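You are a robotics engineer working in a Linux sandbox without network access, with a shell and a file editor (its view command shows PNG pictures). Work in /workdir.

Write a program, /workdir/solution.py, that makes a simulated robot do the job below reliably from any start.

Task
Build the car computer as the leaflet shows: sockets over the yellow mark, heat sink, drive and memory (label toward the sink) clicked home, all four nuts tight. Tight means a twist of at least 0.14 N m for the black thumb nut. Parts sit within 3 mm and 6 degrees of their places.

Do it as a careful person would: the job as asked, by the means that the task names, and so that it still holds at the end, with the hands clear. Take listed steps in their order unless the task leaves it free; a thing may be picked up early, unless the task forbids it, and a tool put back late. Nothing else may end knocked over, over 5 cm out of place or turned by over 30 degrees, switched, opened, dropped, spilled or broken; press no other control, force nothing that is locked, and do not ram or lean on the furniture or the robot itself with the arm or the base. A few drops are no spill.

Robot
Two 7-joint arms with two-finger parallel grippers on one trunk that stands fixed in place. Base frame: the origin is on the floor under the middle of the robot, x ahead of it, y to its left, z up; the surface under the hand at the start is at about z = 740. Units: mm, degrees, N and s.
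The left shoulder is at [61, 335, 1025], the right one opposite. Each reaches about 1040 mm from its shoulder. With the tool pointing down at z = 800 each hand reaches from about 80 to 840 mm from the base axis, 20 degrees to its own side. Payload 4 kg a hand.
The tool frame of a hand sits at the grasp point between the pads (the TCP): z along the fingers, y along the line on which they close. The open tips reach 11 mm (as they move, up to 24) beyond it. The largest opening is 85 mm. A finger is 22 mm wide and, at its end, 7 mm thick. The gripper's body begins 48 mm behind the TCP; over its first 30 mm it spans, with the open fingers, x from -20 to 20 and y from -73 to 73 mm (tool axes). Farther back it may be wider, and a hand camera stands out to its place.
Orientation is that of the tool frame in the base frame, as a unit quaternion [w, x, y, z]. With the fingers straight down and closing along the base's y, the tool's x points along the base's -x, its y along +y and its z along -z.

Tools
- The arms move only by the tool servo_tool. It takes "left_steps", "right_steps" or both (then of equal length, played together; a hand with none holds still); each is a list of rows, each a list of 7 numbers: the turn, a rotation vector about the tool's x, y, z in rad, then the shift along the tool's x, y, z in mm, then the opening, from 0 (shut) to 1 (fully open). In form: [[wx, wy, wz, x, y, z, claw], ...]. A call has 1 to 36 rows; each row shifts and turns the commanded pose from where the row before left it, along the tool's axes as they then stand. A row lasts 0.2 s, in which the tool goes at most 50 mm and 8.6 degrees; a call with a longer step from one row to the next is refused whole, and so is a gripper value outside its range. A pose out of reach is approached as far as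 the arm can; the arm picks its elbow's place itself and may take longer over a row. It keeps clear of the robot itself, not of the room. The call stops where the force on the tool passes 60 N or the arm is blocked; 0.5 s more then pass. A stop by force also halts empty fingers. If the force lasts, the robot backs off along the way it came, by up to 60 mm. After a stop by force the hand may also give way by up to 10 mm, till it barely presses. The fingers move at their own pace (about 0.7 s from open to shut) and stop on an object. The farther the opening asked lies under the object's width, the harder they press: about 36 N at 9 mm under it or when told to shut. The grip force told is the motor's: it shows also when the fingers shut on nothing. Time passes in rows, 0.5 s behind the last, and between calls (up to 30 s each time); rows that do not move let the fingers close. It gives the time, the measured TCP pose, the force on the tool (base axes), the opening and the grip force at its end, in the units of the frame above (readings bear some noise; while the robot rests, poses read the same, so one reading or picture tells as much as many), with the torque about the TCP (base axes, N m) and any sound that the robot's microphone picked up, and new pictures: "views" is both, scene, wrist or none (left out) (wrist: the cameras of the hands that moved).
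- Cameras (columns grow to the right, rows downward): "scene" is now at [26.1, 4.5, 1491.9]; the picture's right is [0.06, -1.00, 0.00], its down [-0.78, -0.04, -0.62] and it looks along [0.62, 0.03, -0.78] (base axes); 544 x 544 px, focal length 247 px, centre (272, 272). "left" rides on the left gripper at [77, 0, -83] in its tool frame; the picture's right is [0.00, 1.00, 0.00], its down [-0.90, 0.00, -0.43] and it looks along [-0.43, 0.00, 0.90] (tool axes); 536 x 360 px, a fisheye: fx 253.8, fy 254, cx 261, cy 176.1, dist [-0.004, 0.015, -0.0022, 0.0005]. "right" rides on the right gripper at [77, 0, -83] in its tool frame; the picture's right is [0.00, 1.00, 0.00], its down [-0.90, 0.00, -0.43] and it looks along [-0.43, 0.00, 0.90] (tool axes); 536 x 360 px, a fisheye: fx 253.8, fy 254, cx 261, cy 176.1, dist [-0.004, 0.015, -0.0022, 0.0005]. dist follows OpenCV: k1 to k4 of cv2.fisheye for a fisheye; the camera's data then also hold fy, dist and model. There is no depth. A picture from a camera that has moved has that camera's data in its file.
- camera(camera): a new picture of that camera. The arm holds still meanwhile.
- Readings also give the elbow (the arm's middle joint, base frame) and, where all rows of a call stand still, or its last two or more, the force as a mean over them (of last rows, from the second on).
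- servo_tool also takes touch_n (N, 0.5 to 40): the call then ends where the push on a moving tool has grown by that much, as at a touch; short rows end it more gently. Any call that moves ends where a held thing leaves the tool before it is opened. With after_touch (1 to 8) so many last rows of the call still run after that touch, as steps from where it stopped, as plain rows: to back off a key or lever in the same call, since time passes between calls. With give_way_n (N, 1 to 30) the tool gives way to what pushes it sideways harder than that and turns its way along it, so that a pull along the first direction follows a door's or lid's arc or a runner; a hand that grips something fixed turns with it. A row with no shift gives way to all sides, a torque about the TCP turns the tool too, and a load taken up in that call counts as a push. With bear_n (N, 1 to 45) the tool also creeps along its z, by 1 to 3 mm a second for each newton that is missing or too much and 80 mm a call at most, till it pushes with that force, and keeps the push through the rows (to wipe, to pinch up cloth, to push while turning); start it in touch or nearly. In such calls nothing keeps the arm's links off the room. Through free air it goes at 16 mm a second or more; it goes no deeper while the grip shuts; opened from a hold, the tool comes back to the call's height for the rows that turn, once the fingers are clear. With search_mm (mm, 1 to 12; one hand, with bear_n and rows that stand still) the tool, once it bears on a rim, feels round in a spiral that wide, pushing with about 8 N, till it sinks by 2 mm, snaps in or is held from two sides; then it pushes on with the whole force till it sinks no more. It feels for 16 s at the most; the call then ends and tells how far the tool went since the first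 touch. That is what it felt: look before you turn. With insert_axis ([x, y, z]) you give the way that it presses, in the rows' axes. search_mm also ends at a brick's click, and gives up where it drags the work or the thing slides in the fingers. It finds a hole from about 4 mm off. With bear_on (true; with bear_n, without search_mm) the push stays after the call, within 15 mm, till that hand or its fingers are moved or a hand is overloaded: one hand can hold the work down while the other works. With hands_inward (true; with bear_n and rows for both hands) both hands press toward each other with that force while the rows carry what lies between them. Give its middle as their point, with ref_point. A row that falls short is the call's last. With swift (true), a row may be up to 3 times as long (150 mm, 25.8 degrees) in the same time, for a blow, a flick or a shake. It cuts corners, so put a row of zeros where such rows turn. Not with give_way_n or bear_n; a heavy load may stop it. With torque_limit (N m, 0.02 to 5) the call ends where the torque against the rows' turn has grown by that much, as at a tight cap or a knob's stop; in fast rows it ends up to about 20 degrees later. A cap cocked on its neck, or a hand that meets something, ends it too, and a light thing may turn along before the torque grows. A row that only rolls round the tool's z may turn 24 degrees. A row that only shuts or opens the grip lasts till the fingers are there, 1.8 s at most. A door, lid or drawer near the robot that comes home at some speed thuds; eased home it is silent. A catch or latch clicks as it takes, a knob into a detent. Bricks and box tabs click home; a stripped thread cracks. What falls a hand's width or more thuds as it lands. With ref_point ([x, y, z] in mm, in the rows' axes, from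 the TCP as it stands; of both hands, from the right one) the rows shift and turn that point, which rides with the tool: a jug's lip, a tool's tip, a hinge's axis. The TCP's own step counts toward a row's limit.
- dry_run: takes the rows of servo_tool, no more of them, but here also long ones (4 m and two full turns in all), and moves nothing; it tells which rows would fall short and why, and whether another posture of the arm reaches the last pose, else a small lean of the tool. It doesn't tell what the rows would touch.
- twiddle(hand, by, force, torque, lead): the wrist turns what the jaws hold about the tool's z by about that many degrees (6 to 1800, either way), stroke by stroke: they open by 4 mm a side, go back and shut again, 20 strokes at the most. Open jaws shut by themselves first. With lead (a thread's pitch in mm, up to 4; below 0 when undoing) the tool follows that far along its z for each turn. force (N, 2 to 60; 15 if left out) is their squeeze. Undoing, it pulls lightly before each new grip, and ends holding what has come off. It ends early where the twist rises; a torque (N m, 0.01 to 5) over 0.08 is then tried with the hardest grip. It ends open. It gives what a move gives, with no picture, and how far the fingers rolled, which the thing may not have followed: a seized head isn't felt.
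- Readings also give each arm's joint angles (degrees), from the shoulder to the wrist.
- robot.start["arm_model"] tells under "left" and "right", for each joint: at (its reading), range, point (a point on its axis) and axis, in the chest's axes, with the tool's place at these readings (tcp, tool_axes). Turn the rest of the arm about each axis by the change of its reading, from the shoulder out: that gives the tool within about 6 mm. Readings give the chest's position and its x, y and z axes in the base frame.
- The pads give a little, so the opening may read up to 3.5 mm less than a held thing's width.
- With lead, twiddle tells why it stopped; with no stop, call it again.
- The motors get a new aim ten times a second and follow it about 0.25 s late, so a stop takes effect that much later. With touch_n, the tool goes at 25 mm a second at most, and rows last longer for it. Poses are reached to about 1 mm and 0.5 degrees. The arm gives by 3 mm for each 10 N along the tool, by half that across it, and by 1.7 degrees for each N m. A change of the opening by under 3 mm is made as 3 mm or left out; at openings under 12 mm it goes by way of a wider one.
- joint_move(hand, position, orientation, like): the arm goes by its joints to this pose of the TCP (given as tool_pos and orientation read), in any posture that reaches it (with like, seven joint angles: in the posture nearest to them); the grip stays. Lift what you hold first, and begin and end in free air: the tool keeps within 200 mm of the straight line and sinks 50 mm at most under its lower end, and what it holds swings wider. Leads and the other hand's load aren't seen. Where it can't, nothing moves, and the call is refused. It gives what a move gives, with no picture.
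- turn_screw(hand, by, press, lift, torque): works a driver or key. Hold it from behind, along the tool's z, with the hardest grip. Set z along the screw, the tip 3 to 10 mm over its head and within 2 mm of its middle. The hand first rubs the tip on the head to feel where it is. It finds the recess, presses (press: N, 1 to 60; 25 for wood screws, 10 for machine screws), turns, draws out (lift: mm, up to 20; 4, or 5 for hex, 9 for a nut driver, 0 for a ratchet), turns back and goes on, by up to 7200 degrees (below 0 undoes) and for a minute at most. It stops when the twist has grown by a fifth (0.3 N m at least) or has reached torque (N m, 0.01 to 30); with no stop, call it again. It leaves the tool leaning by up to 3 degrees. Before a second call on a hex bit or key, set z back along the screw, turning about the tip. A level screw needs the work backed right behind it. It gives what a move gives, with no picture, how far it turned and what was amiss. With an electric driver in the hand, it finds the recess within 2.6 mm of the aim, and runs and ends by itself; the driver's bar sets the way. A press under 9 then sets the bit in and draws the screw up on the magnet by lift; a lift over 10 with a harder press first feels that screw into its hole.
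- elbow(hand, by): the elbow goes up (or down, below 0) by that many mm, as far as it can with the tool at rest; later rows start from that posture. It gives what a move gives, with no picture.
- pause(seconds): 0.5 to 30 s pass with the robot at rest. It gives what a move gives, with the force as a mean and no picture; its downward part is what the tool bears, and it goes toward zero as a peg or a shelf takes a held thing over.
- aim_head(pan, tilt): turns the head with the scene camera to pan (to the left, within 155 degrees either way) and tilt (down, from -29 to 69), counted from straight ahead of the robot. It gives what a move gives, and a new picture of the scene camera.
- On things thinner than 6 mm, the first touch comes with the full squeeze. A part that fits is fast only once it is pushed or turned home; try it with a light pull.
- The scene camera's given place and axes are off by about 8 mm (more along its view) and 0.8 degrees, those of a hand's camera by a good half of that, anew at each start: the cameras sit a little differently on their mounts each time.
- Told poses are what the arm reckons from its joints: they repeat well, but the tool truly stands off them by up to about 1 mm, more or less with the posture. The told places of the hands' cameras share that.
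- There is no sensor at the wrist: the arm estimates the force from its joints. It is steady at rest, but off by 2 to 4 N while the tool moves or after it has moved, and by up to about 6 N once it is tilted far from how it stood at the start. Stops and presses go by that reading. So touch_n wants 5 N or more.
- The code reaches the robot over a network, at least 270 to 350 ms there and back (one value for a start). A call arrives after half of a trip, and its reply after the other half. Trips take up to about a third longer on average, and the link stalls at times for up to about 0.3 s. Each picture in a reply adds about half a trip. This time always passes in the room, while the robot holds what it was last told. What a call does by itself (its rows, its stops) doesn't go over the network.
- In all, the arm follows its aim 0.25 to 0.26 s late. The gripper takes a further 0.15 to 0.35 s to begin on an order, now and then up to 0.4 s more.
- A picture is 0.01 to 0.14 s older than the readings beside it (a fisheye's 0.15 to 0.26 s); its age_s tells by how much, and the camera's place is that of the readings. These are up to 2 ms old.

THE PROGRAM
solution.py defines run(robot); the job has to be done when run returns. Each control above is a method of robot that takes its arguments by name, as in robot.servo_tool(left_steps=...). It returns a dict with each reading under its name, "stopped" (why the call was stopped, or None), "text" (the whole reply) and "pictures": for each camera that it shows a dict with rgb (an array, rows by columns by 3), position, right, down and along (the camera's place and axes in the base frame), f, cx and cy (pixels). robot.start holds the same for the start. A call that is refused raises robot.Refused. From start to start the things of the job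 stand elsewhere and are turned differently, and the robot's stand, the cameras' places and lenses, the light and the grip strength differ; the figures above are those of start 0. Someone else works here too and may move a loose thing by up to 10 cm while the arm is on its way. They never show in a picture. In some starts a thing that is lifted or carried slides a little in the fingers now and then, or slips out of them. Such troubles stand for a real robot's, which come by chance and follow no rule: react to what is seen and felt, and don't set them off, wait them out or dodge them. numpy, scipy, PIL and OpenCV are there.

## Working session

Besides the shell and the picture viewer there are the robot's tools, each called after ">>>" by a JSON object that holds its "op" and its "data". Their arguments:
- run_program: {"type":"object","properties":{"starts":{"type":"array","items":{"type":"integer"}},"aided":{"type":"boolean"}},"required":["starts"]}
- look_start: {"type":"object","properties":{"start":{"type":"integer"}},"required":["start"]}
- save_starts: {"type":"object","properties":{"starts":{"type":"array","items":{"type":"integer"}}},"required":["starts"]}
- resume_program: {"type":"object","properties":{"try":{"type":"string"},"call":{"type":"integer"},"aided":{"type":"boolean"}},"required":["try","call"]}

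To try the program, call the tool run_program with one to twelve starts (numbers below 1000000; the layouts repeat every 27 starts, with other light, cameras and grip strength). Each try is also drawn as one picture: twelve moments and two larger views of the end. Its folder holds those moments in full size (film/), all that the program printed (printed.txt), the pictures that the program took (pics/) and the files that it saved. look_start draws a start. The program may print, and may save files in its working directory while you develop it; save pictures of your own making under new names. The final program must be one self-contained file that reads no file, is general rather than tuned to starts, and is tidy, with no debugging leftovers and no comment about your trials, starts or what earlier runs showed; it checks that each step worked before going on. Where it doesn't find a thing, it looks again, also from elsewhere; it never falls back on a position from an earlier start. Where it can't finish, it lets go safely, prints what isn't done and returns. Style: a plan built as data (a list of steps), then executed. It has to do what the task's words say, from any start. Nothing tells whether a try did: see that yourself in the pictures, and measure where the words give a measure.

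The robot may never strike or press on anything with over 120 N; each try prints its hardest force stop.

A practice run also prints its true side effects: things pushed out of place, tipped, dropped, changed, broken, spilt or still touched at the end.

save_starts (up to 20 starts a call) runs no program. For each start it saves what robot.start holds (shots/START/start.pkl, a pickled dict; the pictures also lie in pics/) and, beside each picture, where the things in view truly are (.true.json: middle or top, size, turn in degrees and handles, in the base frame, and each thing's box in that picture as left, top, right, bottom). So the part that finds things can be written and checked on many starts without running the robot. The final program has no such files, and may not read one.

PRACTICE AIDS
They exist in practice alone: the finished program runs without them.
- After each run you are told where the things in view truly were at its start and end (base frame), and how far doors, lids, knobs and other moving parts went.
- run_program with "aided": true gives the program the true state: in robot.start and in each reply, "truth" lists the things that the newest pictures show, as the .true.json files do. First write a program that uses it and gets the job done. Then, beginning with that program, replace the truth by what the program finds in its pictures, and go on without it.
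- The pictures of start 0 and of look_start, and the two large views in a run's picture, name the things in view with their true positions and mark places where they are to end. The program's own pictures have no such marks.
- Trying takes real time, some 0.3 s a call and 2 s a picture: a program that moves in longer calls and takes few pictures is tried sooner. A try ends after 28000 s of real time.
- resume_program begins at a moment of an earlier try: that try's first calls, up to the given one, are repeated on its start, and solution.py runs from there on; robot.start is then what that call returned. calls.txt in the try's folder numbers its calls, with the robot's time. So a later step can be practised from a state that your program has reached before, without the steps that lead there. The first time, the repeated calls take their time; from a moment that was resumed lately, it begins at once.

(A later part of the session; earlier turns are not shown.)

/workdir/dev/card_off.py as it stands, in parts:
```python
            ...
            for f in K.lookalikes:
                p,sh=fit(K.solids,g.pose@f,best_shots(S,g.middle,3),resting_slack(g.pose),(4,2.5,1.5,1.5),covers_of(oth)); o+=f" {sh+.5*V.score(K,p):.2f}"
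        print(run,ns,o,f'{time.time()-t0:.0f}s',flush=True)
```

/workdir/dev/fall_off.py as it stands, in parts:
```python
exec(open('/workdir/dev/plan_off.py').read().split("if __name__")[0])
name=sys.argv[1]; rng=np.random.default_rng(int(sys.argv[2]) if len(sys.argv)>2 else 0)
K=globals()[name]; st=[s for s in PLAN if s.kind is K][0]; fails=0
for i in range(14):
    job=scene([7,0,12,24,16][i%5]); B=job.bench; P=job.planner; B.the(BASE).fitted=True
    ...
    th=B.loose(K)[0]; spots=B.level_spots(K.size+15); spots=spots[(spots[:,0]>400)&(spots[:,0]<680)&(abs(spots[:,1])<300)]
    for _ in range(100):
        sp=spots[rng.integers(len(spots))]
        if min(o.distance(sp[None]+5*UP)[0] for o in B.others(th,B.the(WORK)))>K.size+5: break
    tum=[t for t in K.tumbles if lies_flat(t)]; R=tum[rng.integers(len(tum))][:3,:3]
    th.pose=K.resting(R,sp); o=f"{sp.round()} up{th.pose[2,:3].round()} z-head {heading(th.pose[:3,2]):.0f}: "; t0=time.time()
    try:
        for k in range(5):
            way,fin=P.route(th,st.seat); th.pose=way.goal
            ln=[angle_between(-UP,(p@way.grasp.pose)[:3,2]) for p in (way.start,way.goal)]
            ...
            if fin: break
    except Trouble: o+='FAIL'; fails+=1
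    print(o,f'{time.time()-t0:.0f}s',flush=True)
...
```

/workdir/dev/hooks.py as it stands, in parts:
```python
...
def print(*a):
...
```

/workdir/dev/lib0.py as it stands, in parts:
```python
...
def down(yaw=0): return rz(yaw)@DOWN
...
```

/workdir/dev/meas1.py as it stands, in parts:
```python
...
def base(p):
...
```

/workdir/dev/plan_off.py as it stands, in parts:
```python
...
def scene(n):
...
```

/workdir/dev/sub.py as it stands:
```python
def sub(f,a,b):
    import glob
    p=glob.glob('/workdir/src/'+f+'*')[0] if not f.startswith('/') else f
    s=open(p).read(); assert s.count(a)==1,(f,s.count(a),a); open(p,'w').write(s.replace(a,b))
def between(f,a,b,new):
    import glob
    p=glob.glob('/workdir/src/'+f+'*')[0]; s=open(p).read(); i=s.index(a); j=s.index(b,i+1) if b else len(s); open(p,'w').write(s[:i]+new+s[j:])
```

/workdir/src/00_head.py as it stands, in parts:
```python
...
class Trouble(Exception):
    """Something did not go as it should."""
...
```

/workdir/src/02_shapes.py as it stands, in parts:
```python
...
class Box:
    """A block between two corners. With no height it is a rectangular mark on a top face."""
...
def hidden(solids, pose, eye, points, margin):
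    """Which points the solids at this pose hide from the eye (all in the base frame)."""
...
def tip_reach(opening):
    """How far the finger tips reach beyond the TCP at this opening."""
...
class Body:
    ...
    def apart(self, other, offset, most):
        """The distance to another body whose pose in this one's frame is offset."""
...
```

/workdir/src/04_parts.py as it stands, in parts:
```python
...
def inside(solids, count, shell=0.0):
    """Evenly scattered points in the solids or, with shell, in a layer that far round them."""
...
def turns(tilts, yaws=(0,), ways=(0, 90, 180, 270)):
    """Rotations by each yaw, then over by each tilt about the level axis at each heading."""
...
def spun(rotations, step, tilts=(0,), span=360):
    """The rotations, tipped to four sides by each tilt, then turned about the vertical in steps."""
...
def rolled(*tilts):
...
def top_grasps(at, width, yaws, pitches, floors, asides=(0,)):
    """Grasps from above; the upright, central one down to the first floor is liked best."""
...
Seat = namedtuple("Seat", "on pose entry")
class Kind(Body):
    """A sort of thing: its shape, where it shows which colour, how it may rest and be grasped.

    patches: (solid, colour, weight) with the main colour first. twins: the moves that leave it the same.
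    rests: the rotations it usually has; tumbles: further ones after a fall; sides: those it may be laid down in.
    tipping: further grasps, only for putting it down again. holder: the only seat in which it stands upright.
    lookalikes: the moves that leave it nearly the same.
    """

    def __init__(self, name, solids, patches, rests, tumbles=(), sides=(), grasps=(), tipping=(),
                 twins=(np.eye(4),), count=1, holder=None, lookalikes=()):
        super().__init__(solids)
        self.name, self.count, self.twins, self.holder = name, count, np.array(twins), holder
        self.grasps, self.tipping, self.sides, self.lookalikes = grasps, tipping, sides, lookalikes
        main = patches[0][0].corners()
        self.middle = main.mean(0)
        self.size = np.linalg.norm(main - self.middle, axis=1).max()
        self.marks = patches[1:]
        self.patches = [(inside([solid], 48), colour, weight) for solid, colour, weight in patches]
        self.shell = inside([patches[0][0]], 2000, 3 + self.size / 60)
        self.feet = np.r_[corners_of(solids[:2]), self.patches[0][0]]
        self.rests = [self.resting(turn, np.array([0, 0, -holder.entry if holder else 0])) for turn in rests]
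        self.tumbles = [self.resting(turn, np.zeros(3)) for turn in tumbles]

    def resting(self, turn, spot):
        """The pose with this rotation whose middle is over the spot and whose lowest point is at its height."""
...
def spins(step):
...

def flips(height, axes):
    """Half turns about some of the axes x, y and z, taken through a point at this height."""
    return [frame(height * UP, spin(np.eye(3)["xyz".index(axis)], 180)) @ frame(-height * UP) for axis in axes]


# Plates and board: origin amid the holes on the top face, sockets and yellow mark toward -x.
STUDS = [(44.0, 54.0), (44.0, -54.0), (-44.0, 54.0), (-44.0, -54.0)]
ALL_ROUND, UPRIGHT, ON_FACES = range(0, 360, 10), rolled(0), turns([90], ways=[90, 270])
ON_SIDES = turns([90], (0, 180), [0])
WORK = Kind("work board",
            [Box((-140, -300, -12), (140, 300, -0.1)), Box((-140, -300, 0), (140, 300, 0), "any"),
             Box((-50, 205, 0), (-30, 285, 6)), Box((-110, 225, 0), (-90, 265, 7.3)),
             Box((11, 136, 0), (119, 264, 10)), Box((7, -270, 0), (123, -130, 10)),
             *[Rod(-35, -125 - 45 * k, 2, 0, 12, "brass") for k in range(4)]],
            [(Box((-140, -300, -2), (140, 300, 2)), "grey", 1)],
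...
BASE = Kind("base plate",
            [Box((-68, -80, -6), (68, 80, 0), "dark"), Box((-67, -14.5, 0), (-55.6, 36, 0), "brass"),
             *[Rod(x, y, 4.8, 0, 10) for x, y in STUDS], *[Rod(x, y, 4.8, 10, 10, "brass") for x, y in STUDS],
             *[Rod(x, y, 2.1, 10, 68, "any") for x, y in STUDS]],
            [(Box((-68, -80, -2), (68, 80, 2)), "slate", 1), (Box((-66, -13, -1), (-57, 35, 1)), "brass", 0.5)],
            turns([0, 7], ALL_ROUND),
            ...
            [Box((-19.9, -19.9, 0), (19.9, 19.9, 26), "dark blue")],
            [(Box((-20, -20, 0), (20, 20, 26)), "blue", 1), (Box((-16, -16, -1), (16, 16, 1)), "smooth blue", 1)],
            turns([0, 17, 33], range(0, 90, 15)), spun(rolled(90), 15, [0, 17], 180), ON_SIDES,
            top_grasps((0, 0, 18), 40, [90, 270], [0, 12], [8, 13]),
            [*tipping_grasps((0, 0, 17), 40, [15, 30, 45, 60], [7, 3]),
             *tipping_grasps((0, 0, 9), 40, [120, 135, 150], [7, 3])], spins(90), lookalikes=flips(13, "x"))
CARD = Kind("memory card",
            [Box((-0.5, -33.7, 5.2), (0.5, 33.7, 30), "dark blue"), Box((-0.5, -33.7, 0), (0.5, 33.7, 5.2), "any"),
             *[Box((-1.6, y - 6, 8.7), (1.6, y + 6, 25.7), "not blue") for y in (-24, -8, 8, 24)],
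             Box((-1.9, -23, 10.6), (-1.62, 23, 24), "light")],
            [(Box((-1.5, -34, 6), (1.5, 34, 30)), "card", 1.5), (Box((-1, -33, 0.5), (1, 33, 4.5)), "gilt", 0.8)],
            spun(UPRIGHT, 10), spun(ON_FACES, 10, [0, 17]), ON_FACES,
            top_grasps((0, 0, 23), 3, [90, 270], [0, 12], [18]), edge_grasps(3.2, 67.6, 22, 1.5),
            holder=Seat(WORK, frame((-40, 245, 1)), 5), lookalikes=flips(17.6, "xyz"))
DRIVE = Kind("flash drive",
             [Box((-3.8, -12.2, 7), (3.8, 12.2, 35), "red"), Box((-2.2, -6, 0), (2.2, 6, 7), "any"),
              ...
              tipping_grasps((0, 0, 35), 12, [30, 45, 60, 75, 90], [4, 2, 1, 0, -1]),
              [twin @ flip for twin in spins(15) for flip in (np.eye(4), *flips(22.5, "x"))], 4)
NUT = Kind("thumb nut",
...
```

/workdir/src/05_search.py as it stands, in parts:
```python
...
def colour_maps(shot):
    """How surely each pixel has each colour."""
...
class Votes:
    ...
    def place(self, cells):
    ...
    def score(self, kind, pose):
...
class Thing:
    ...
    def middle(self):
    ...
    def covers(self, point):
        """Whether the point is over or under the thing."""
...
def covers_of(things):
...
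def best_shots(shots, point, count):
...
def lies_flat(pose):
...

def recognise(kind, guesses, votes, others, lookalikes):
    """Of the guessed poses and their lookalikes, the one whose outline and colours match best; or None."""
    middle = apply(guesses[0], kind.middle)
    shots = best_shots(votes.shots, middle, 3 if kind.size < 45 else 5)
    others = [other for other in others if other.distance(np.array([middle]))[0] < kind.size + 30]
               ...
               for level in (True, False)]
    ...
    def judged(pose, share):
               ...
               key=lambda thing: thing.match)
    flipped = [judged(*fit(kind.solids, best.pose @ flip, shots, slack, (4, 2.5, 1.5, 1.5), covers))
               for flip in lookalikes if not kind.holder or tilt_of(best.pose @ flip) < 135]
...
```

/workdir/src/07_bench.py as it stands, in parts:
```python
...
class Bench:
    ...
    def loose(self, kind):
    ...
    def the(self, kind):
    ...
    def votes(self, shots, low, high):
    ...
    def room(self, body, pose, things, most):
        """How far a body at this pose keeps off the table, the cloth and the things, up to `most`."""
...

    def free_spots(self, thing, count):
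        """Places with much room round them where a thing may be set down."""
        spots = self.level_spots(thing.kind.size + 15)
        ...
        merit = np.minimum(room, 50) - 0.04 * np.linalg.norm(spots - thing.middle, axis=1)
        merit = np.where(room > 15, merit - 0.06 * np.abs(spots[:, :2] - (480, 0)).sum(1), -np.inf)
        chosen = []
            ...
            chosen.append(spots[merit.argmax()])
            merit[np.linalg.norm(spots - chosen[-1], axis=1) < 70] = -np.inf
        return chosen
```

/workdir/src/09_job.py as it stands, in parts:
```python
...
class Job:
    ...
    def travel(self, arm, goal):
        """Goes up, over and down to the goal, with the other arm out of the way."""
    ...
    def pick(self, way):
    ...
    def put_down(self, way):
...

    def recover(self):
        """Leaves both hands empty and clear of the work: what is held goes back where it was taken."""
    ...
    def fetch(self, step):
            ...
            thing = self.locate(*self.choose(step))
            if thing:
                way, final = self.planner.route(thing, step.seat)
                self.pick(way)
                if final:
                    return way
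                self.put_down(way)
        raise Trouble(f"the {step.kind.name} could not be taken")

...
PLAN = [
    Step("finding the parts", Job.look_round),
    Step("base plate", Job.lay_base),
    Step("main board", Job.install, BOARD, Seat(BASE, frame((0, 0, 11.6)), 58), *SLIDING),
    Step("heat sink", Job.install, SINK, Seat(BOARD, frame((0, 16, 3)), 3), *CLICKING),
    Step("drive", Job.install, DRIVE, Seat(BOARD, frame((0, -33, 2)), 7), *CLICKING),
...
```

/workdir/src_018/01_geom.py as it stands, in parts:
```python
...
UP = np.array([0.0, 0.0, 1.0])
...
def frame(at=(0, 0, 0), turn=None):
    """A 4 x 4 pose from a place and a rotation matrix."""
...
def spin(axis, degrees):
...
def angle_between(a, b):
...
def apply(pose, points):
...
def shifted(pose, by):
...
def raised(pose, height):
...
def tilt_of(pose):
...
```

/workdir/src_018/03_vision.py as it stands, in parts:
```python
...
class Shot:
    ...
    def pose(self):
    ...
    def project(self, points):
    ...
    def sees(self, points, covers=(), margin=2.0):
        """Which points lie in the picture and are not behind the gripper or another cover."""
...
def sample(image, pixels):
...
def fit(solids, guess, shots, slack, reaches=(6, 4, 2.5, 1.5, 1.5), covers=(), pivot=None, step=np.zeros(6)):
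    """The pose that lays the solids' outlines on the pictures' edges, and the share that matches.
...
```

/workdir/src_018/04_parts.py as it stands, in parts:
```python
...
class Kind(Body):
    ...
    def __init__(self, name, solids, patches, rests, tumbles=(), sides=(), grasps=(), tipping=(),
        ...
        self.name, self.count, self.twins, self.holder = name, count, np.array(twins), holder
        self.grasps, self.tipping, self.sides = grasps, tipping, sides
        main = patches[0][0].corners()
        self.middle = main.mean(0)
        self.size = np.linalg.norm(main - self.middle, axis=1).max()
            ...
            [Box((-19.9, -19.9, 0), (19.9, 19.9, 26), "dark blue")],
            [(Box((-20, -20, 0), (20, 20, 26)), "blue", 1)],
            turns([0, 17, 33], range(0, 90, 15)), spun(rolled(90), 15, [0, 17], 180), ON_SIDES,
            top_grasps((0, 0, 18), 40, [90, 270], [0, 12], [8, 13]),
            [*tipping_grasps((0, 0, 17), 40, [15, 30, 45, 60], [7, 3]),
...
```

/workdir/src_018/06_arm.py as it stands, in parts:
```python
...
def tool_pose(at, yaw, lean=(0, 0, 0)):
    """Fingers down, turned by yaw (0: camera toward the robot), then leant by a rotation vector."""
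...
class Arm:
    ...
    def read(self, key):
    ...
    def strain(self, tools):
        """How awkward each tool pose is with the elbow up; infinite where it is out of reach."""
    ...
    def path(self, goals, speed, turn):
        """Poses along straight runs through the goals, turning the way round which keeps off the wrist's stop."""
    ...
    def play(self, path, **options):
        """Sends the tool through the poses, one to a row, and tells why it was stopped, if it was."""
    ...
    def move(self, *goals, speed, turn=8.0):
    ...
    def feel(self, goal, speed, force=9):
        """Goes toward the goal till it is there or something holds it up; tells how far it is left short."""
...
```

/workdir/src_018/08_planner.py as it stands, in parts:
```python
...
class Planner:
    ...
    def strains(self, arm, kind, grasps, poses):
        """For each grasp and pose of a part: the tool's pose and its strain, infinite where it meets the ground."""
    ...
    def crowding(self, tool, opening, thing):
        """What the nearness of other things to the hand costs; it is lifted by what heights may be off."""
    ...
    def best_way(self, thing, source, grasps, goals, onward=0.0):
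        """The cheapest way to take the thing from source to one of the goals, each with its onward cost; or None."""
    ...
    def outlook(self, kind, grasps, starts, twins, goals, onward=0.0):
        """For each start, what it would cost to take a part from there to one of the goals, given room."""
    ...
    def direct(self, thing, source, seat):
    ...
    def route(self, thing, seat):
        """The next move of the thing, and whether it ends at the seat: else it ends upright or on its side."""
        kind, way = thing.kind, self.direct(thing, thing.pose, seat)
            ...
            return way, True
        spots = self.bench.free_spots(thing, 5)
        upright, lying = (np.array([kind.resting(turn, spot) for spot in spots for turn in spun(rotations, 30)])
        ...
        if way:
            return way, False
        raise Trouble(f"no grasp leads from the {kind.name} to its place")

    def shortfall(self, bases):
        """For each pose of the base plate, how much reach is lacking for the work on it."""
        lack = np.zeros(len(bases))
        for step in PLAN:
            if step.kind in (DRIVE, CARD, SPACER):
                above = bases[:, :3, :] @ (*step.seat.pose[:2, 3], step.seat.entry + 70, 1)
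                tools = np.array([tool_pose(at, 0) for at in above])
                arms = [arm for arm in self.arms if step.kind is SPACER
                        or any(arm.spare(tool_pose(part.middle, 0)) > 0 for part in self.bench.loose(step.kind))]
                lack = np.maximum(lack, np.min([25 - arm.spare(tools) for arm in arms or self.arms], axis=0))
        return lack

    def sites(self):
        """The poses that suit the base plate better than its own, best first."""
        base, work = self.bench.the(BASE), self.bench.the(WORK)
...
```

```bash
cd /workdir && cat > /tmp/ed.py <<'E'
exec(open('/workdir/dev/sub.py').read())
between('04','def flips(','# Plates and board','''def flips(height, axes):
    """No move, then half turns about some of the axes x, y and z, taken through a point at this height."""
    halves = [np.eye(3), *(spin(np.eye(3)["xyz".index(axis)], 180) for axis in axes)]
    return [frame(height * UP, turn) @ frame(-height * UP) for turn in halves]


''')
sub('04','''for flip in (np.eye(4), *flips(22.5, "x"))], 4)''','''for flip in flips(22.5, "x")], 4)''')
sub('04','''[(Box((-20, -20, 0), (20, 20, 26)), "blue", 1), (Box((-16, -16, -1), (16, 16, 1)), "smooth blue", 1)],''','''[(Box((-20, -20, 0), (20, 20, 26)), "blue", 1), (Box((-16, -16, -1), (16, 16, 1)), "smooth blue", 1.2),
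             (Box((-16, -16, 25), (16, 16, 27)), "smooth blue", -1)],''')
between('05','    flipped = [judged',None,'''    rivals = [judged(*fit(kind.solids, best.pose @ flip, shots, slack, (4, 2.5, 1.5, 1.5), covers))
              for flip in lookalikes if not kind.holder or tilt_of(best.pose @ flip) < 135]
    return max(rivals, key=lambda thing: thing.match + 0.04 * (thing is rivals[0]), default=best)


''')
E
python3 /tmp/ed.py
python3 dev/card_off.py SINK $(grep -E "refresh.*heat sink" runs/017_start7/log.txt | sed -E 's/.*refresh #([0-9,]+).*/017_start7:\1/') 018_start5:33,34,35,36,37 018_start20:49,50 &
python3 dev/card_off.py CARD 018_start0:51,52,53,54,55 018_start0:94,95,96,97,98 018_start0:43,44 018_start23:46,47; wait; python3 dev/fall_off.py DRIVE; sed -n 1,42p dev/plan_off.py
```

```text
017_start7 [33, 34] 1.37[0,1,-1] up[0. 0. 1.] x40 z-56 | T0 y130.0 flips 1.36 1.37 2s
017_start7 [41, 42, 43, 44, 45] 1.19[-1,-3,-114 T89/30 y-35] up[-0.  1.  0.] x93 z3 | T30 y128.0 flips 1.18 0.34 5s
018_start0 [51, 52, 53, 54, 55] 1.74[2,0,-2 T106/109 y179] up[ 1.  -0.  -0.3] x-180 z-178 | T109 y-89.0 flips 1.81 1.60 1.17 1.62 7s
017_start7 [52, 53, 54, 55, 56] 1.26[-0,1,-0] up[0. 0. 1.] x50 z-85 | T0 y-130.0 flips 1.26 1.25 4s
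017_start7 [57, 58] 1.26[-0,0,-1] up[-0. -0.  1.] x50 z109 | T0 y-130.0 flips 1.25 1.27 1s
017_start7 [82, 83] 1.18[-0,-1,-2 T28/29] up[ 0.  -0.5  0.9] x10 z100 | T29 y99.0 flips 1.25 1.20 3s
018_start0 [94, 95, 96, 97, 98] 1.52[0,1,-1 T90/90 y13] up[-1.  0.  0.] x-167 z180 | T90 y90.0 flips 1.63 1.39 1.17 1.37 9s
018_start0 [43, 44] 1.39[2,0,-1] up[-0.  0.  1.] x0 z-26 | T0 y-90.0 flips 1.39 1.07 0.86 0.99 3s
017_start7 [82, 83, 84, 85, 86] 1.13[-0,-1,-1 T29/29] up[ 0.  -0.5  0.9] x9 z99 | T29 y99.0 flips 1.17 1.10 5s
018_start23 [46, 47] 1.18[-1,-0,0] up[0. 0. 1.] x0 z-114 | T0 y-90.0 flips 1.17 1.16 0.95 0.94 3s
018_start5 [33, 34, 35, 36, 37] 1.09[0,-1,-1 T12/14] up[-0.2 -0.1  1. ] x51 z93 | T14 y-128.0 flips 1.16 1.18 2s
018_start20 [49, 50] 1.40[-1,-0,-1] up[-0.  0.  1.] x39 z32 | T0 y-50.0 flips 1.42 1.44 1s
[598. 272. 752.] up[0. 1. 0.] z-head -90: L66 w8(30,60) L5 w8(0,0)  0s
[458. 142. 740.] up[-1.  0.  0.] z-head -144: R87 w24.4(1,1) L70 w24.4(62,28) L5 w8(0,0)  0s
[408. 222. 740.] up[-1.  0.  0.] z-head 48: L97 w24.4(1,1) L78 w24.4(54,36) L5 w8(0,0)  0s
[408. -78. 740.] up[-1.  0.  0.] z-head 120: L84 w24.4(1,1) L65 w24.4(54,36) L5 w8(0,0)  0s
[635. 202. 752.] up[0. 1. 0.] z-head 6: L59 w8(0,0) L53 w8(30,60) L5 w8(0,0)  0s
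[598. 212. 752.] up[0. 1. 0.] z-head -66: R72 w8(45,45) L5 w8(0,0)  0s
[ 588. -188.  752.] up[0. 1. 0.] z-head -138: R56 w8(30,60) L5 w8(0,0)  0s
[458. 242. 740.] up[0. 1. 0.] z-head 126: L92 w8(30,60) L5 w8(0,0)  0s
[608. 132. 752.] up[-1.  0.  0.] z-head -0: L87 w24.4(1,1) L68 w24.4(54,36) L5 w8(0,0)  0s
[645. 192. 752.] up[0. 1. 0.] z-head -54: L60 w8(0,0) L53 w8(30,60) L5 w8(0,0)  0s
[408. 122. 740.] up[0. 1. 0.] z-head 90: L66 w8(45,45) L5 w8(0,0)  0s
[438. 142. 740.] up[-1.  0.  0.] z-head 60: R84 w24.4(1,1) L77 w24.4(54,36) L5 w8(0,0)  0s
[648. 262. 752.] up[-1.  0.  0.] z-head 12: FAIL 0s
[418. 122. 740.] up[-1.  0.  0.] z-head -156: L91 w24.4(1,1) L68 w24.4(54,36) L5 w8(0,0)  0s
DRIVE fails 1
exec(open('/workdir/dev/env.py').read())
import json
class Fake:
    class Refused(Exception): pass
def scene(n):
    r=Fake(); r.start=pickle.load(open(f'/workdir/shots/{n}/start.pkl','rb')); job=Job(r); B=job.bench
    T={}
    for f in glob.glob(f'/workdir/shots/{n}/pics/*.true.json'):
        for t in json.load(open(f))['things']: T[(t['name'],tuple(t.get('centre',())))]=t
    for t in T.values():
        K=[k for k in KN.values() if NAMES[k.name]==t['name']]
        if not K: continue
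        K=K[0]; z=t["foot_top_z"][0]; c=t['centre']; tl=t['tilt']; R=spin(UP,t['yaw']+90)
        if tl in(90,180): R=R@spin((0,1,0),tl); z=740 if z<746 else 752
        elif tl:
            w=[u for u in T.values() if u['name']=='main board'][0]['centre']; wx,wy=w[0]-64,w[1]-200
            out=(-1,0,0) if abs(c[0]-(wx-140))<abs(abs(c[1]-wy)-300) else (0,np.sign(c[1]-wy),0)
            R=spin(np.cross(UP,out),tl)@R; z=740
        if K is WORK: continue
        th=Thing(K,K.resting(R,np.array([c[0],c[1],z])),1.2); B.things.append(th)
    b=B.the(BOARD).pose; B.things.append(Thing(WORK,b@frame((-64,-200,752-b[2,3]))))
    for a in job.arms: a.walls=B.walls()
    return job
if __name__=='__main__':
  for n in map(int,sys.argv[1:]) if sys.argv[1:] else range(27):
    job=scene(n); B=job.bench; P=job.planner; t0=time.time(); base=B.the(BASE); o=[f"{n}: base {base.middle[:2].round()} y{heading(base.pose[:3,0]):.0f} lack {P.shortfall(base.pose[None])[0]:.0f}"]
    way=next(filter(None,(P.best_way(base,base.pose,BASE.grasps,[s]) for s in itertools.islice(P.sites(),25))),None)
    if way:
        way.arm.held=inverse(way.grasp.pose); path=P.low_path(way); o.append(f"-> {way.goal[:3,3].round()} {way.arm.name[0]}{way.cost:.0f} h{(path[1]@way.arm.held)[2,3]-way.goal[2,3]:.0f} lack {P.shortfall(way.goal[None])[0]:.0f}"); base.pose=way.goal
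    base.fitted=True
    for st in PLAN[2:]:
        seat=B.place(st.seat); s=st.name[:2]+':'
        try:
          for i in range(5):
            arm,th=job.choose(st); way,fin=P.route(th,st.seat); th.pose=way.goal
            ln=[angle_between(-UP,(p@way.grasp.pose)[:3,2]) for p in (way.start,way.goal)]
            s+=f"{way.arm.name[0].upper()}{way.cost:.0f}"+(f"({ln[0]:.0f},{ln[1]:.0f})" if max(ln)>3 else '')
            if fin: th.pose=seat; th.fitted=True; break
            s+='>'
        except Trouble as e: s+='FAIL'; th.pose=seat; th.fitted=True
        o.append(s)
    print(*o,f'{time.time()-t0:.0f}s',flush=True)
```

```bash
cd /workdir && cat > /tmp/ed.py <<'E'
exec(open('/workdir/dev/sub.py').read())
sub('04','''            turns([0, 17, 33], range(0, 90, 15)), spun(rolled(90), 15, [0, 17], 180), ON_SIDES,
''','''            turns([0, 17, 33], range(0, 90, 15)),
            spun(rolled(90), 15, [0, 17]) + spun(rolled(180), 15, [0, 20], 90), ON_SIDES,
''')
E
python3 /tmp/ed.py
python3 dev/card_off.py SINK $(grep -E "refresh.*heat sink" runs/017_start7/log.txt | sed -E 's/.*refresh #([0-9,]+).*/017_start7:\1/') 018_start5:33,34,35,36,37 018_start20:49,50 &
python3 dev/fall_off.py SINK; python3 dev/fall_off.py CARD; wait
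```

```text
[548. 172. 752.] up[0. 1. 0.] z-head -75: R69 w40(30,60) R2 w40(0,0)  0s
[418. -78. 740.] up[0. 1. 0.] z-head -90: R50 w40(45,45) L2 w40(0,0)  0s
[ 438. -208.  740.] up[ 0.  0. -1.] z-head -90: L91 w40(45,45) R45 w40(30,60) L3 w40(0,0)  0s
[628. 202. 752.] up[0. 1. 0.] z-head 180: FAIL 0s
[665. 142. 752.] up[0. 1. 0.] z-head 30: R89 w40(30,30) R46 w40(45,45) L2 w40(0,0)  0s
[ 408. -258.  740.] up[0. 1. 0.] z-head 75: L43 w40(45,45) R2 w40(0,0)  0s
[598. -98. 752.] up[0. 1. 0.] z-head -75: R55 w40(60,30) L1 w40(0,0)  0s
[ 438. -198.  740.] up[0. 1. 0.] z-head -60: R46 w40(45,45) L2 w40(0,0)  0s
[408. -58. 740.] up[0. 1. 0.] z-head 150: R50 w40(45,45) R2 w40(0,0)  0s
[415. -68. 740.] up[0. 1. 0.] z-head 30: L75 w40(45,45) R2 w40(0,0)  0s
[ 408. -228.  740.] up[0. 1. 0.] z-head -45: R44 w40(45,45) R1 w40(0,0)  0s
[ 408. -198.  740.] up[0. 1. 0.] z-head -150: R60 w40(30,30) L44 w40(45,45) L1 w40(0,0)  0s
[588. 142. 752.] up[0. 1. 0.] z-head -165: R47 w40(45,45) L3 w40(0,0)  0s
[538. 192. 752.] up[0. 1. 0.] z-head 180: L59 w40(30,30) R46 w40(45,45) R1 w40(0,0)  0s
SINK fails 1
017_start7 [33, 34] 1.37[0,1,-1] up[0. 0. 1.] x40 z-56 | T0 y130.0 flips 1.36 1.37 3s
[548. 172. 752.] up[-1.  0.  0.] z-head 20: L89 w67.6(1,1) L86 w67.6(54,36) L15 w3(0,0)  0s
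[418. -78. 740.] up[-1.  0.  0.] z-head 10: L93 w67.6(1,1) L86 w67.6(62,28) L22 w3(0,0)  0s
[ 438. -208.  740.] up[ 1. -0.  0.] z-head 40: R94 w67.6(1,1) L88 w67.6(62,28) L22 w3(0,0)  0s
[628. 202. 752.] up[ 1. -0.  0.] z-head -90: FAIL 0s
[665. 142. 752.] up[-1.  0.  0.] z-head -170: FAIL 0s
[408.  52. 740.] up[ 1. -0.  0.] z-head 10: R85 w67.6(1,1) L86 w67.6(54,36) L15 w3(0,0)  0s
[648. 282. 752.] up[-1.  0.  0.] z-head 120: FAIL 0s
[418.  62. 740.] up[ 1. -0.  0.] z-head 80: R90 w67.6(1,1) L87 w67.6(62,28) L22 w3(0,0)  0s
[408. -58. 740.] up[ 1. -0.  0.] z-head -160: L77 w67.6(54,36) L15 w3(0,0)  0s
[565. 222. 752.] up[-1.  0.  0.] z-head -70: L72 w67.6(1,1) L66 w67.6(62,28) L15 w3(0,0)  0s
[ 408. -198.  740.] up[ 1. -0.  0.] z-head -60: FAIL 0s
[ 618. -188.  752.] up[-1.  0.  0.] z-head 180: FAIL 0s
[558. 252. 752.] up[-1.  0.  0.] z-head -30: L102 w67.6(1,1) L90 w67.6(62,28) L22 w3(0,0)  0s
[678. 262. 752.] up[ 1. -0.  0.] z-head 30: FAIL 0s
CARD fails 6
017_start7 [41, 42, 43, 44, 45] 1.24[-9,3,-113 T89/30 y-35] up[-0.  1.  0.] x-177 z93 | T30 y128.0 flips 1.19 0.33 8s
017_start7 [52, 53, 54, 55, 56] 1.26[-0,1,-0] up[0. 0. 1.] x50 z-85 | T0 y-130.0 flips 1.26 1.25 5s
017_start7 [57, 58] 1.27[-0,0,-1 T180/0] up[-0.  0. -1.] x50 z-88 | T0 y-130.0 flips 1.27 1.25 2s
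017_start7 [82, 83] 0.82[0,-1,-1 T143/29] up[-0.  -0.6 -0.8] x9 z102 | T29 y99.0 flips 0.98 0.93 5s
017_start7 [82, 83, 84, 85, 86] 1.13[-0,-1,-1 T29/29] up[ 0.  -0.5  0.9] x9 z99 | T29 y99.0 flips 1.17 1.10 7s
018_start5 [33, 34, 35, 36, 37] 1.09[0,-1,-1 T12/14] up[-0.2 -0.1  1. ] x51 z93 | T14 y-128.0 flips 1.16 1.18 3s
018_start20 [49, 50] 1.43[-1,-0,-1 T179/0] up[-0. -0. -1.] x39 z-149 | T0 y-50.0 flips 1.44 1.42 2s
```

```bash
cd /workdir && cat > /tmp/ed.py <<'E'
exec(open('/workdir/dev/sub.py').read())
between('04','''            [(Box((-20, -20, 0), (20, 20, 26)), "blue", 1), (Box''','''            top_grasps((0, 0, 18), 40''','''            [(Box((-20, -20, 0), (20, 20, 26)), "blue", 1)],
            turns([0, 17, 33], range(0, 90, 15)), spun(rolled(90), 15, [0, 17], 180), ON_SIDES,
''')
sub('04','''[120, 135, 150], [7, 3])], spins(90), lookalikes=flips(13, "x"))''','''[120, 135, 150], [7, 3])], spins(90),
            lookalikes=flips(13, "x"), telltales=[(Box((-14, -14, 0), (14, 14, 0.1)), "smooth blue")])''')
sub('04',''', (Box((-1, -33, 0.5), (1, 33, 4.5)), "gilt", 0.8)]''',''']''')
sub('04','''holder=Seat(WORK, frame((-40, 245, 1)), 5), lookalikes=flips(17.6, "xyz"))''','''holder=Seat(WORK, frame((-40, 245, 1)), 5),
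            lookalikes=flips(17.6, "xyz"), telltales=[(Box((-0.5, -32, 1.5), (0.5, 32, 3.5)), "gilt")])''')
sub('04','''holder=None, lookalikes=()):''','''holder=None, lookalikes=(), telltales=()):''')
sub('04','''        self.grasps, self.tipping, self.sides, self.lookalikes = grasps, tipping, sides, lookalikes
''','''        self.grasps, self.tipping, self.sides = grasps, tipping, sides
        self.lookalikes, self.telltales = lookalikes, [(inside([solid], 30), colour) for solid, colour in telltales]
''')
sub('04','''    lookalikes: the moves that leave it nearly the same.
''','''    lookalikes: the moves that leave it nearly the same; telltales: (solid, colour) of spots that tell these apart.
''')
sub('05','''def recognise(kind''','''def evidence(thing, shots, covers):
    """How well the thing's telltale spots show their colour: from -1 to 1, and 0 where they are hidden."""
    total = 0.0
    for shot, (points, colour) in itertools.product(shots, thing.kind.telltales):
        points = apply(thing.pose, points)
        shown = sample(colour_maps(shot)[colour], shot.project(points)[None])[0]
        total += np.mean((2 * shown - 1) * shot.sees(points, covers + covers_of([thing]), -0.5)) / len(shots)
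    return total


def recognise(kind''')
sub('05','''    return max(rivals, key=lambda thing: thing.match + 0.04 * (thing is rivals[0]), default=best)''','''    shots = best_shots(votes.shots, middle, 5)
    return max(rivals, key=lambda thing: thing.match + 0.5 * evidence(thing, shots, covers), default=best)''')
E
python3 /tmp/ed.py
python3 - <<'E'
s=open('/workdir/dev/card_off.py').read()
s=s.replace('''o+=f" {sh+.5*V.score(K,p):.2f}"''','''o+=f" {sh+.5*V.score(K,p):.2f}{evidence(Thing(K,p),S,covers_of(oth)):+.2f}"''')
open('/workdir/dev/card_off.py','w').write(s)
E
python3 dev/card_off.py SINK $(grep -E "refresh.*heat sink" runs/017_start7/log.txt | sed -E 's/.*refresh #([0-9,]+).*/017_start7:\1/') 018_start5:33,34,35,36,37 018_start20:49,50 018_start20:44,45,46,47,48 &
python3 dev/card_off.py CARD 018_start0:51,52,53,54,55 018_start0:58,59 018_start0:62,63  018_start0:94,95,96,97,98 018_start0:72,73 018_start16:56,57,59,60,61 018_start0:43,44 018_start23:46,47; wait
```

```text
017_start7 [33, 34] 1.37[0,1,-1] up[0. 0. 1.] x40 z-56 | T0 y130.0 flips 1.37+0.00 1.37-0.99 2s
017_start7 [41, 42, 43, 44, 45] 1.32[-8,-4,-122 T179/30 y-34] up[-0. -0. -1.] x4 z128 | T30 y128.0 flips 1.31+0.98 1.32+0.00 5s
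018_start0 [51, 52, 53, 54, 55] 1.48[2,0,-2 T107/109 y180] up[ 1.  -0.  -0.3] x-179 z-179 | T109 y-89.0 flips 1.53+0.86 1.60-0.60 1.17-0.70 1.29+0.89 10s
017_start7 [52, 53, 54, 55, 56] 1.25[-0,1,-0] up[0. 0. 1.] x50 z-85 | T0 y-130.0 flips 1.25+0.00 1.26-1.00 5s
017_start7 [57, 58] 1.26[-0,0,-1] up[-0. -0.  1.] x50 z109 | T0 y-130.0 flips 1.25+0.00 1.27-1.00 2s
018_start0 [58, 59] 1.67[2,-1,-2 T91/90 y-168] up[ 1.  0. -0.] x72 z60 | T90 y150.0 flips 1.68+0.82 1.53-1.00 1.30-1.00 1.39+0.85 7s
017_start7 [82, 83] 1.18[-0,-1,-2 T28/29] up[ 0.  -0.5  0.9] x10 z100 | T29 y99.0 flips 1.25+0.00 1.20-1.00 4s
018_start0 [62, 63] 1.65[2,-0,-2 T90/90 y9] up[ 1. -0.  0.] x-81 z91 | T90 y-180.0 flips 1.63+0.85 1.52-1.00 1.32-1.00 1.37+0.81 6s
017_start7 [82, 83, 84, 85, 86] 1.10[-0,-1,-1 T29/29] up[ 0.  -0.5  0.9] x9 z99 | T29 y99.0 flips 1.14+0.00 1.12-1.00 6s
018_start5 [33, 34, 35, 36, 37] 1.09[0,-1,-1 T12/14] up[-0.2 -0.1  1. ] x51 z93 | T14 y-128.0 flips 1.16+0.00 1.18-1.00 3s
018_start20 [49, 50] 1.40[-1,-0,-1] up[-0.  0.  1.] x39 z32 | T0 y-50.0 flips 1.42+0.00 1.44-1.00 2s
018_start0 [94, 95, 96, 97, 98] 1.24[0,1,-1 T89/90 y7] up[-1.  0.  0.] x-173 z180 | T90 y90.0 flips 1.34+0.65 1.39+0.00 1.13+0.00 1.07+0.71 12s
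018_start20 [44, 45, 46, 47, 48] 1.24[-1,0,-1] up[-0. -0.  1.] x39 z83 | T0 y-50.0 flips 1.24+0.00 1.25-0.98 4s
018_start0 [72, 73] 1.30[2,0,-1 T89/90 y-25] up[-1. -0.  0.] x155 z180 | T90 y90.0 flips 1.30+0.41 1.35-0.03 1.08-0.12 1.11+0.42 9s
018_start16 [56, 57, 59, 60, 61] 1.08[-0,-1,-3 T90/83 y-92] up[-1. -0. -0.] x-153 z-62 | T83 y-151.0 flips 1.01-0.43 0.93-0.70 0.92-0.70 0.89-0.54 14s
018_start0 [43, 44] 1.39[2,0,-1] up[-0.  0.  1.] x0 z-26 | T0 y-90.0 flips 1.39+0.00 1.07-1.00 0.86-1.00 0.98+0.00 3s
018_start23 [46, 47] 1.18[-1,-0,0] up[0. 0. 1.] x0 z-114 | T0 y-90.0 flips 1.17+0.00 1.16-1.00 0.95-1.00 0.94+0.00 4s
```

```bash
cd /workdir && cat > /tmp/ed.py <<'E'
exec(open('/workdir/dev/sub.py').read())
sub('08','''        """The next move of the thing, and whether it ends at the seat: else it ends upright or on its side."""''','''        """The thing's next move, if any, and whether it ends at the seat: else it ends upright or on its side."""''')
sub('08','''        if way:
            return way, False
        raise Trouble(f"no grasp leads from the {kind.name} to its place")
''','''        return way, False

    def way_out(self, thing):
        """An arm, and its first and last pose, for dragging the thing by its top straight to a free spot."""
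        top, others = np.r_[thing.middle[:2], thing.points[:, 2].max() + tip_reach(0)], self.bench.others(thing)
        for spot in self.bench.free_spots(thing, 15):
            shifts = np.linspace(0, (spot - top) * (1, 1, 0), 3 + int(math.dist(spot, top) / 10))
            if math.dist(spot[:2], top[:2]) < 30 or any(
                    self.bench.room(thing.kind, shifted(thing.pose, shift + 3 * UP), others, 1) < 0
                    for shift in shifts[1:]):
                continue
            for arm, yaw in itertools.product(self.arms, range(0, 360, 30)):
                tools = np.array([tool_pose(top + shift, yaw) for shift in shifts])
                if arm.strain(tools).max() < 15 and all(self.crowding(tool, 0, thing) < np.inf for tool in tools):
                    return arm, tools[0], tools[-1]
        raise Trouble(f"the fingers cannot get at the {thing.kind.name}")
''')
sub('09','''    def recover(self):''','''    def drag(self, thing):
        """Draws a thing that no grasp can get at into the open, with the shut fingers pressed on top of it."""
        arm, first, last = self.planner.way_out(thing)
        arm.claw, shift = 0.0, last[:3, 3] - first[:3, 3]
        self.travel(arm, raised(first, 12))
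        arm.feel(raised(first, -np.ptp(thing.points[:, 2])), 2, 7)
        arm.play(arm.path([shifted(arm.aim, shift)], 6, 8), bear_n=7)
        arm.aim, thing.pose, thing.match = arm.pose, shifted(thing.pose, shift), 0.0
        arm.move(raised(arm.pose, 30), speed=10)

    def recover(self):''')
sub('09','''            if thing:
                way, final = self.planner.route(thing, step.seat)
                self.pick(way)
                if final:
                    return way
                self.put_down(way)
''','''            if not thing:
                continue
            way, final = self.planner.route(thing, step.seat)
            if not way:
                self.drag(thing)
                continue
            self.pick(way)
            if final:
                return way
            self.put_down(way)
''')
sub('/workdir/dev/fall_off.py','''way,fin=P.route(th,st.seat); th.pose=way.goal
''','''way,fin=P.route(th,st.seat)
            if not way:
                arm,a,b=P.way_out(th); m=th.middle+b[:3,3]-a[:3,3]; m[2]=752 if B.the(WORK).covers(m) else 740; th.pose=K.resting(th.pose[:3,:3],m); o+=f"drag{(b-a)[:2,3].round()} "; continue
            th.pose=way.goal
''')
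sub('/workdir/dev/plan_off.py','''way,fin=P.route(th,st.seat); th.pose=way.goal
''','''way,fin=P.route(th,st.seat)
            if not way: raise Trouble()
            th.pose=way.goal
''')
E
python3 /tmp/ed.py; (python3 dev/fall_off.py CARD | grep -E "drag|FAIL|fails"; python3 dev/fall_off.py CARD 1| grep -E "drag|FAIL|fails") & (python3 dev/fall_off.py DRIVE| grep -E "drag|FAIL|fails"; python3 dev/fall_off.py SINK| grep -E "drag|FAIL|fails";python3 dev/fall_off.py DRIVE 1| grep -E "drag|FAIL|fails"); wait
```

```text
[628. 202. 752.] up[ 1. -0.  0.] z-head -90: FAIL 0s
[665. 142. 752.] up[-1.  0.  0.] z-head -170: FAIL 0s
[648. 282. 752.] up[-1.  0.  0.] z-head 120: FAIL 0s
[ 408. -198.  740.] up[ 1. -0.  0.] z-head -60: drag[-70. 190.] L88 w67.6(1,1) L86 w67.6(54,36) L15 w3(0,0)  0s
[ 618. -188.  752.] up[-1.  0.  0.] z-head 180: FAIL 0s
[678. 262. 752.] up[ 1. -0.  0.] z-head 30: FAIL 0s
CARD fails 5
[648. 262. 752.] up[-1.  0.  0.] z-head 12: FAIL 0s
DRIVE fails 1
[578. 252. 752.] up[ 1. -0.  0.] z-head 180: FAIL 0s
[668. 282. 752.] up[-1.  0.  0.] z-head 170: FAIL 0s
[648. 232. 752.] up[ 1. -0.  0.] z-head -160: FAIL 0s
[635. 242. 752.] up[-1.  0.  0.] z-head 80: FAIL 0s
CARD fails 4
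SINK fails 0
[668. 232. 752.] up[-1.  0.  0.] z-head 24: FAIL 0s
[668. 222. 752.] up[-1.  0.  0.] z-head 168: FAIL 0s
[ 588. -248.  752.] up[-1.  0.  0.] z-head 60: FAIL 0s
[658. 212. 752.] up[-1.  0.  0.] z-head 144: FAIL 0s
DRIVE fails 4
```

```bash
cd /workdir && cat > /tmp/ed.py <<'E'
exec(open('/workdir/dev/sub.py').read())
sub('07','''    def free_spots(self, thing, count):
        """Places with much room round them where a thing may be set down."""''','''    def free_spots(self, thing, count, spacing, margin):
        """Places, the roomiest first, where a thing has at least this margin round it."""''')
sub('07','np.where(room > 15, merit','np.where(room > margin, merit')
sub('07','axis=1) < 70] = -np.inf','axis=1) < spacing] = -np.inf')
sub('08','self.bench.free_spots(thing, 5)','self.bench.free_spots(thing, 5, 70, 15)')
sub('08','self.bench.free_spots(thing, 15)','self.bench.free_spots(thing, 200, 15, -8)')
s=open('/workdir/dev/fall_off.py').read()
a=s.index("    for _ in range(100):"); b=s.index("o=f\"{sp.round()}")
s=s[:a]+'''    tum=[t for t in K.tumbles if lies_flat(t)]
    for _ in range(300):
        sp=spots[rng.integers(len(spots))]; th.pose=K.resting(tum[rng.integers(len(tum))][:3,:3],sp)
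        if sp[0]>500 and B.room(K,raised(th.pose,2),B.others(th),2)>1: break
    '''+s[b:]
s=s.replace('range(14)','range(24)').replace('for k in range(5)','for k in range(7)').replace("    except Trouble: o+='FAIL'","        else: raise Trouble()\n    except Trouble: o+='FAIL'")
open('/workdir/dev/fall_off.py','w').write(s)
E
python3 /tmp/ed.py; (python3 dev/fall_off.py CARD | grep -E "drag|FAIL|fails") & (python3 dev/fall_off.py DRIVE| grep -E "drag|FAIL|fails"; python3 dev/fall_off.py SINK| grep -E "drag|FAIL|fails"); wait
```

```text
[588. -88. 752.] up[ 1. -0.  0.] z-head -110: drag[-200.  -20.] L89 w67.6(1,1) L96 w67.6(62,28) L22 w3(0,0)  1s
[538. 192. 752.] up[ 1. -0.  0.] z-head -100: drag[-130.  -90.] drag[-40. -20.] drag[30. 10.] drag[-40. -20.] drag[-20. -50.] drag[  0. -40.] drag[ 0. 40.] FAIL 1s
[ 518. -148.  752.] up[ 1. -0.  0.] z-head 80: drag[-110.   60.] L68 w67.6(1,1) L74 w67.6(54,36) L15 w3(0,0)  0s
[588. 172. 752.] up[ 1. -0.  0.] z-head 160: drag[-180.  -80.] R87 w67.6(1,1) L86 w67.6(54,36) L15 w3(0,0)  0s
[ 538. -198.  752.] up[-1.  0.  0.] z-head 160: drag[-200.  220.] drag[  0. -40.] drag[ 0. 40.] drag[  0. -40.] drag[ 0. 40.] drag[  0. -40.] drag[ 0. 40.] FAIL 1s
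CARD fails 2
[678. -58. 752.] up[0. 1. 0.] z-head 66: FAIL 1s
[548. -28. 752.] up[0. 1. 0.] z-head 162: drag[-90.  60.] R39 w8(45,45) L5 w8(0,0)  0s
[555. 282. 752.] up[0. 1. 0.] z-head -102: drag[-120. -250.] L54 w8(30,60) L5 w8(0,0)  1s
[518. 122. 752.] up[-1.  0.  0.] z-head 156: drag[-90. -20.] R87 w24.4(1,1) L68 w24.4(54,36) L5 w8(0,0)  1s
DRIVE fails 1
[515. -88. 752.] up[0. 1. 0.] z-head 30: drag[-150.   20.] L46 w40(45,45) R1 w40(0,0)  0s
SINK fails 0
```

```bash
cd /workdir && cat > /tmp/v.py <<'E'
exec(open('/workdir/dev/plan_off.py').read().split("if __name__")[0])
K=CARD; st=[s for s in PLAN if s.kind is K][0]
for n in range(27):
    job=scene(n); B=job.bench; P=job.planner; base=B.the(BASE)
    way=next(filter(None,(P.best_way(base,base.pose,BASE.grasps,[s]) for s in itertools.islice(P.sites(),25))),None)
    if way: base.pose=way.goal
    base.fitted=True
    for s in PLAN[2:PLAN.index(st)]:
        t=B.loose(s.kind)[0]; t.pose=B.place(s.seat); t.fitted=True
    th=B.loose(K)[0]; o=f"{n} holder {th.middle.round()} "
    sp=B.free_spots(th,1,70,15)[0]
    for face in ON_FACES:
        r=''
        for yaw in range(0,360,60):
            th.pose=K.resting(spin(UP,yaw)@face,sp); way,fin=P.route(th,st.seat); r+='-' if not way else 'H' if tilt_of(way.goal)<5 else 't'
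        o+=r+' '
    print(o,sp.round(),flush=True)
E
python3 /tmp/v.py
```

```text
0 holder [618. 267. 771.] tHtttt ttttHt  [458.  52. 740.]
1 holder [686. 183. 771.] tHtttt ttttHt  [487.  -2. 740.]
2 holder [578. 263. 771.] ------ ------  [416. 111. 740.]
3 holder [568. 267. 771.] ------ ------  [408. 132. 740.]
4 holder [634. 162. 771.] ttHHHH HHHttH  [612.  -3. 752.]
5 holder [568. 267. 771.] tttttt tttttt  [408. 132. 740.]
6 holder [568. 267. 771.] tttttt tttttt  [408. 122. 740.]
7 holder [568. 267. 771.] tttttt tttttt  [408.  92. 740.]
8 holder [568. 267. 771.] ------ ------  [408. 112. 740.]
9 holder [568. 267. 771.] tttttt tttttt  [398.  12. 740.]
10 holder [668. 267. 771.] ------ ------  [478.  82. 740.]
11 holder [618. 217. 771.] ------ ------  [458.   2. 740.]
12 holder [618. 267. 771.] tttttt tttttt  [458. 102. 740.]
13 holder [618. 267. 771.] tHtttt ttttHt  [458.  22. 740.]
14 holder [620. 217. 771.] ------ ------  [460.  12. 740.]
15 holder [568. 267. 771.] ------ ------  [408. 112. 740.]
16 holder [574. 257. 771.] tttttt tttttt  [415.  52. 740.]
17 holder [668. 267. 771.] ------ ------  [478.  12. 740.]
18 holder [568. 267. 771.] tttttt tttttt  [408.  52. 740.]
19 holder [568. 267. 771.] ------ ------  [408.  92. 740.]
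20 holder [568. 267. 771.] tttttt tttttt  [368.   2. 740.]
21 holder [571. 257. 771.] tttttt tttttt  [414.  69. 740.]
22 holder [618. 217. 771.] ------ ------  [458.  42. 740.]
23 holder [668. 167. 771.] ttHHHH HHHtHH  [648.   2. 752.]
24 holder [568. 267. 771.] ------ ------  [408. 102. 740.]
25 holder [618. 167. 771.] tHHHtH HtHtHH  [438.   2. 740.]
26 holder [618. 217. 771.] ------ ------  [458.   2. 740.]
```

```bash
cd /workdir && cat > /tmp/v.py <<'E'
exec(open('/workdir/dev/plan_off.py').read().split("if __name__")[0])
K=CARD; st=[s for s in PLAN if s.kind is K][0]
for n in (24,7):
    job=scene(n); B=job.bench; P=job.planner; base=B.the(BASE); base.fitted=True
    for s in PLAN[2:PLAN.index(st)]:
        t=B.loose(s.kind)[0]; t.pose=B.place(s.seat); t.fitted=True
    th=B.loose(K)[0]; up=B.place(K.holder)@spins(180); print(n,base.pose[:3,3],up[0][:3,3], [bool(P.direct(th,u,st.seat)) for u in up], P.outlook(K,K.grasps,up,K.twins,B.place(st.seat)@K.twins))
    for a in job.arms[:1]:
        tools,strain=P.strains(a,K,K.tipping,up)
        for g,tl,s in zip(K.tipping,tools,strain):
            if np.isfinite(s).any(): print(a.name,g.pose[:3,3].round(),s.round(),[round(angle_between(-UP,t[:3,2])) for t in tl],[round(P.crowding(t,g.width+9,th),1) for t in tl])
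E
python3 /tmp/v.py
```

```text
24 [588.  22. 758.] [568. 267. 753.] [True, True] [4.30467964 4.7640753 ]
left [-16.   0.  32.] [inf  9.] [28, 28] [0, 0]
left [-18.   0.  29.] [inf 26.] [36, 36] [0, 0]
left [16. -0. 32.] [ 9. inf] [28, 28] [0, 0]
left [18. -0. 29.] [26. inf] [36, 36] [0, 0]
7 [588.  22. 758.] [568. 267. 753.] [True, True] [4.30593191 4.76430779]
left [-16.   0.  32.] [inf  9.] [28, 28] [0, 0]
left [-18.   0.  29.] [inf 26.] [36, 36] [0, 0]
left [16. -0. 32.] [ 9. inf] [28, 28] [0, 0]
left [18. -0. 29.] [26. inf] [36, 36] [0, 0]
```

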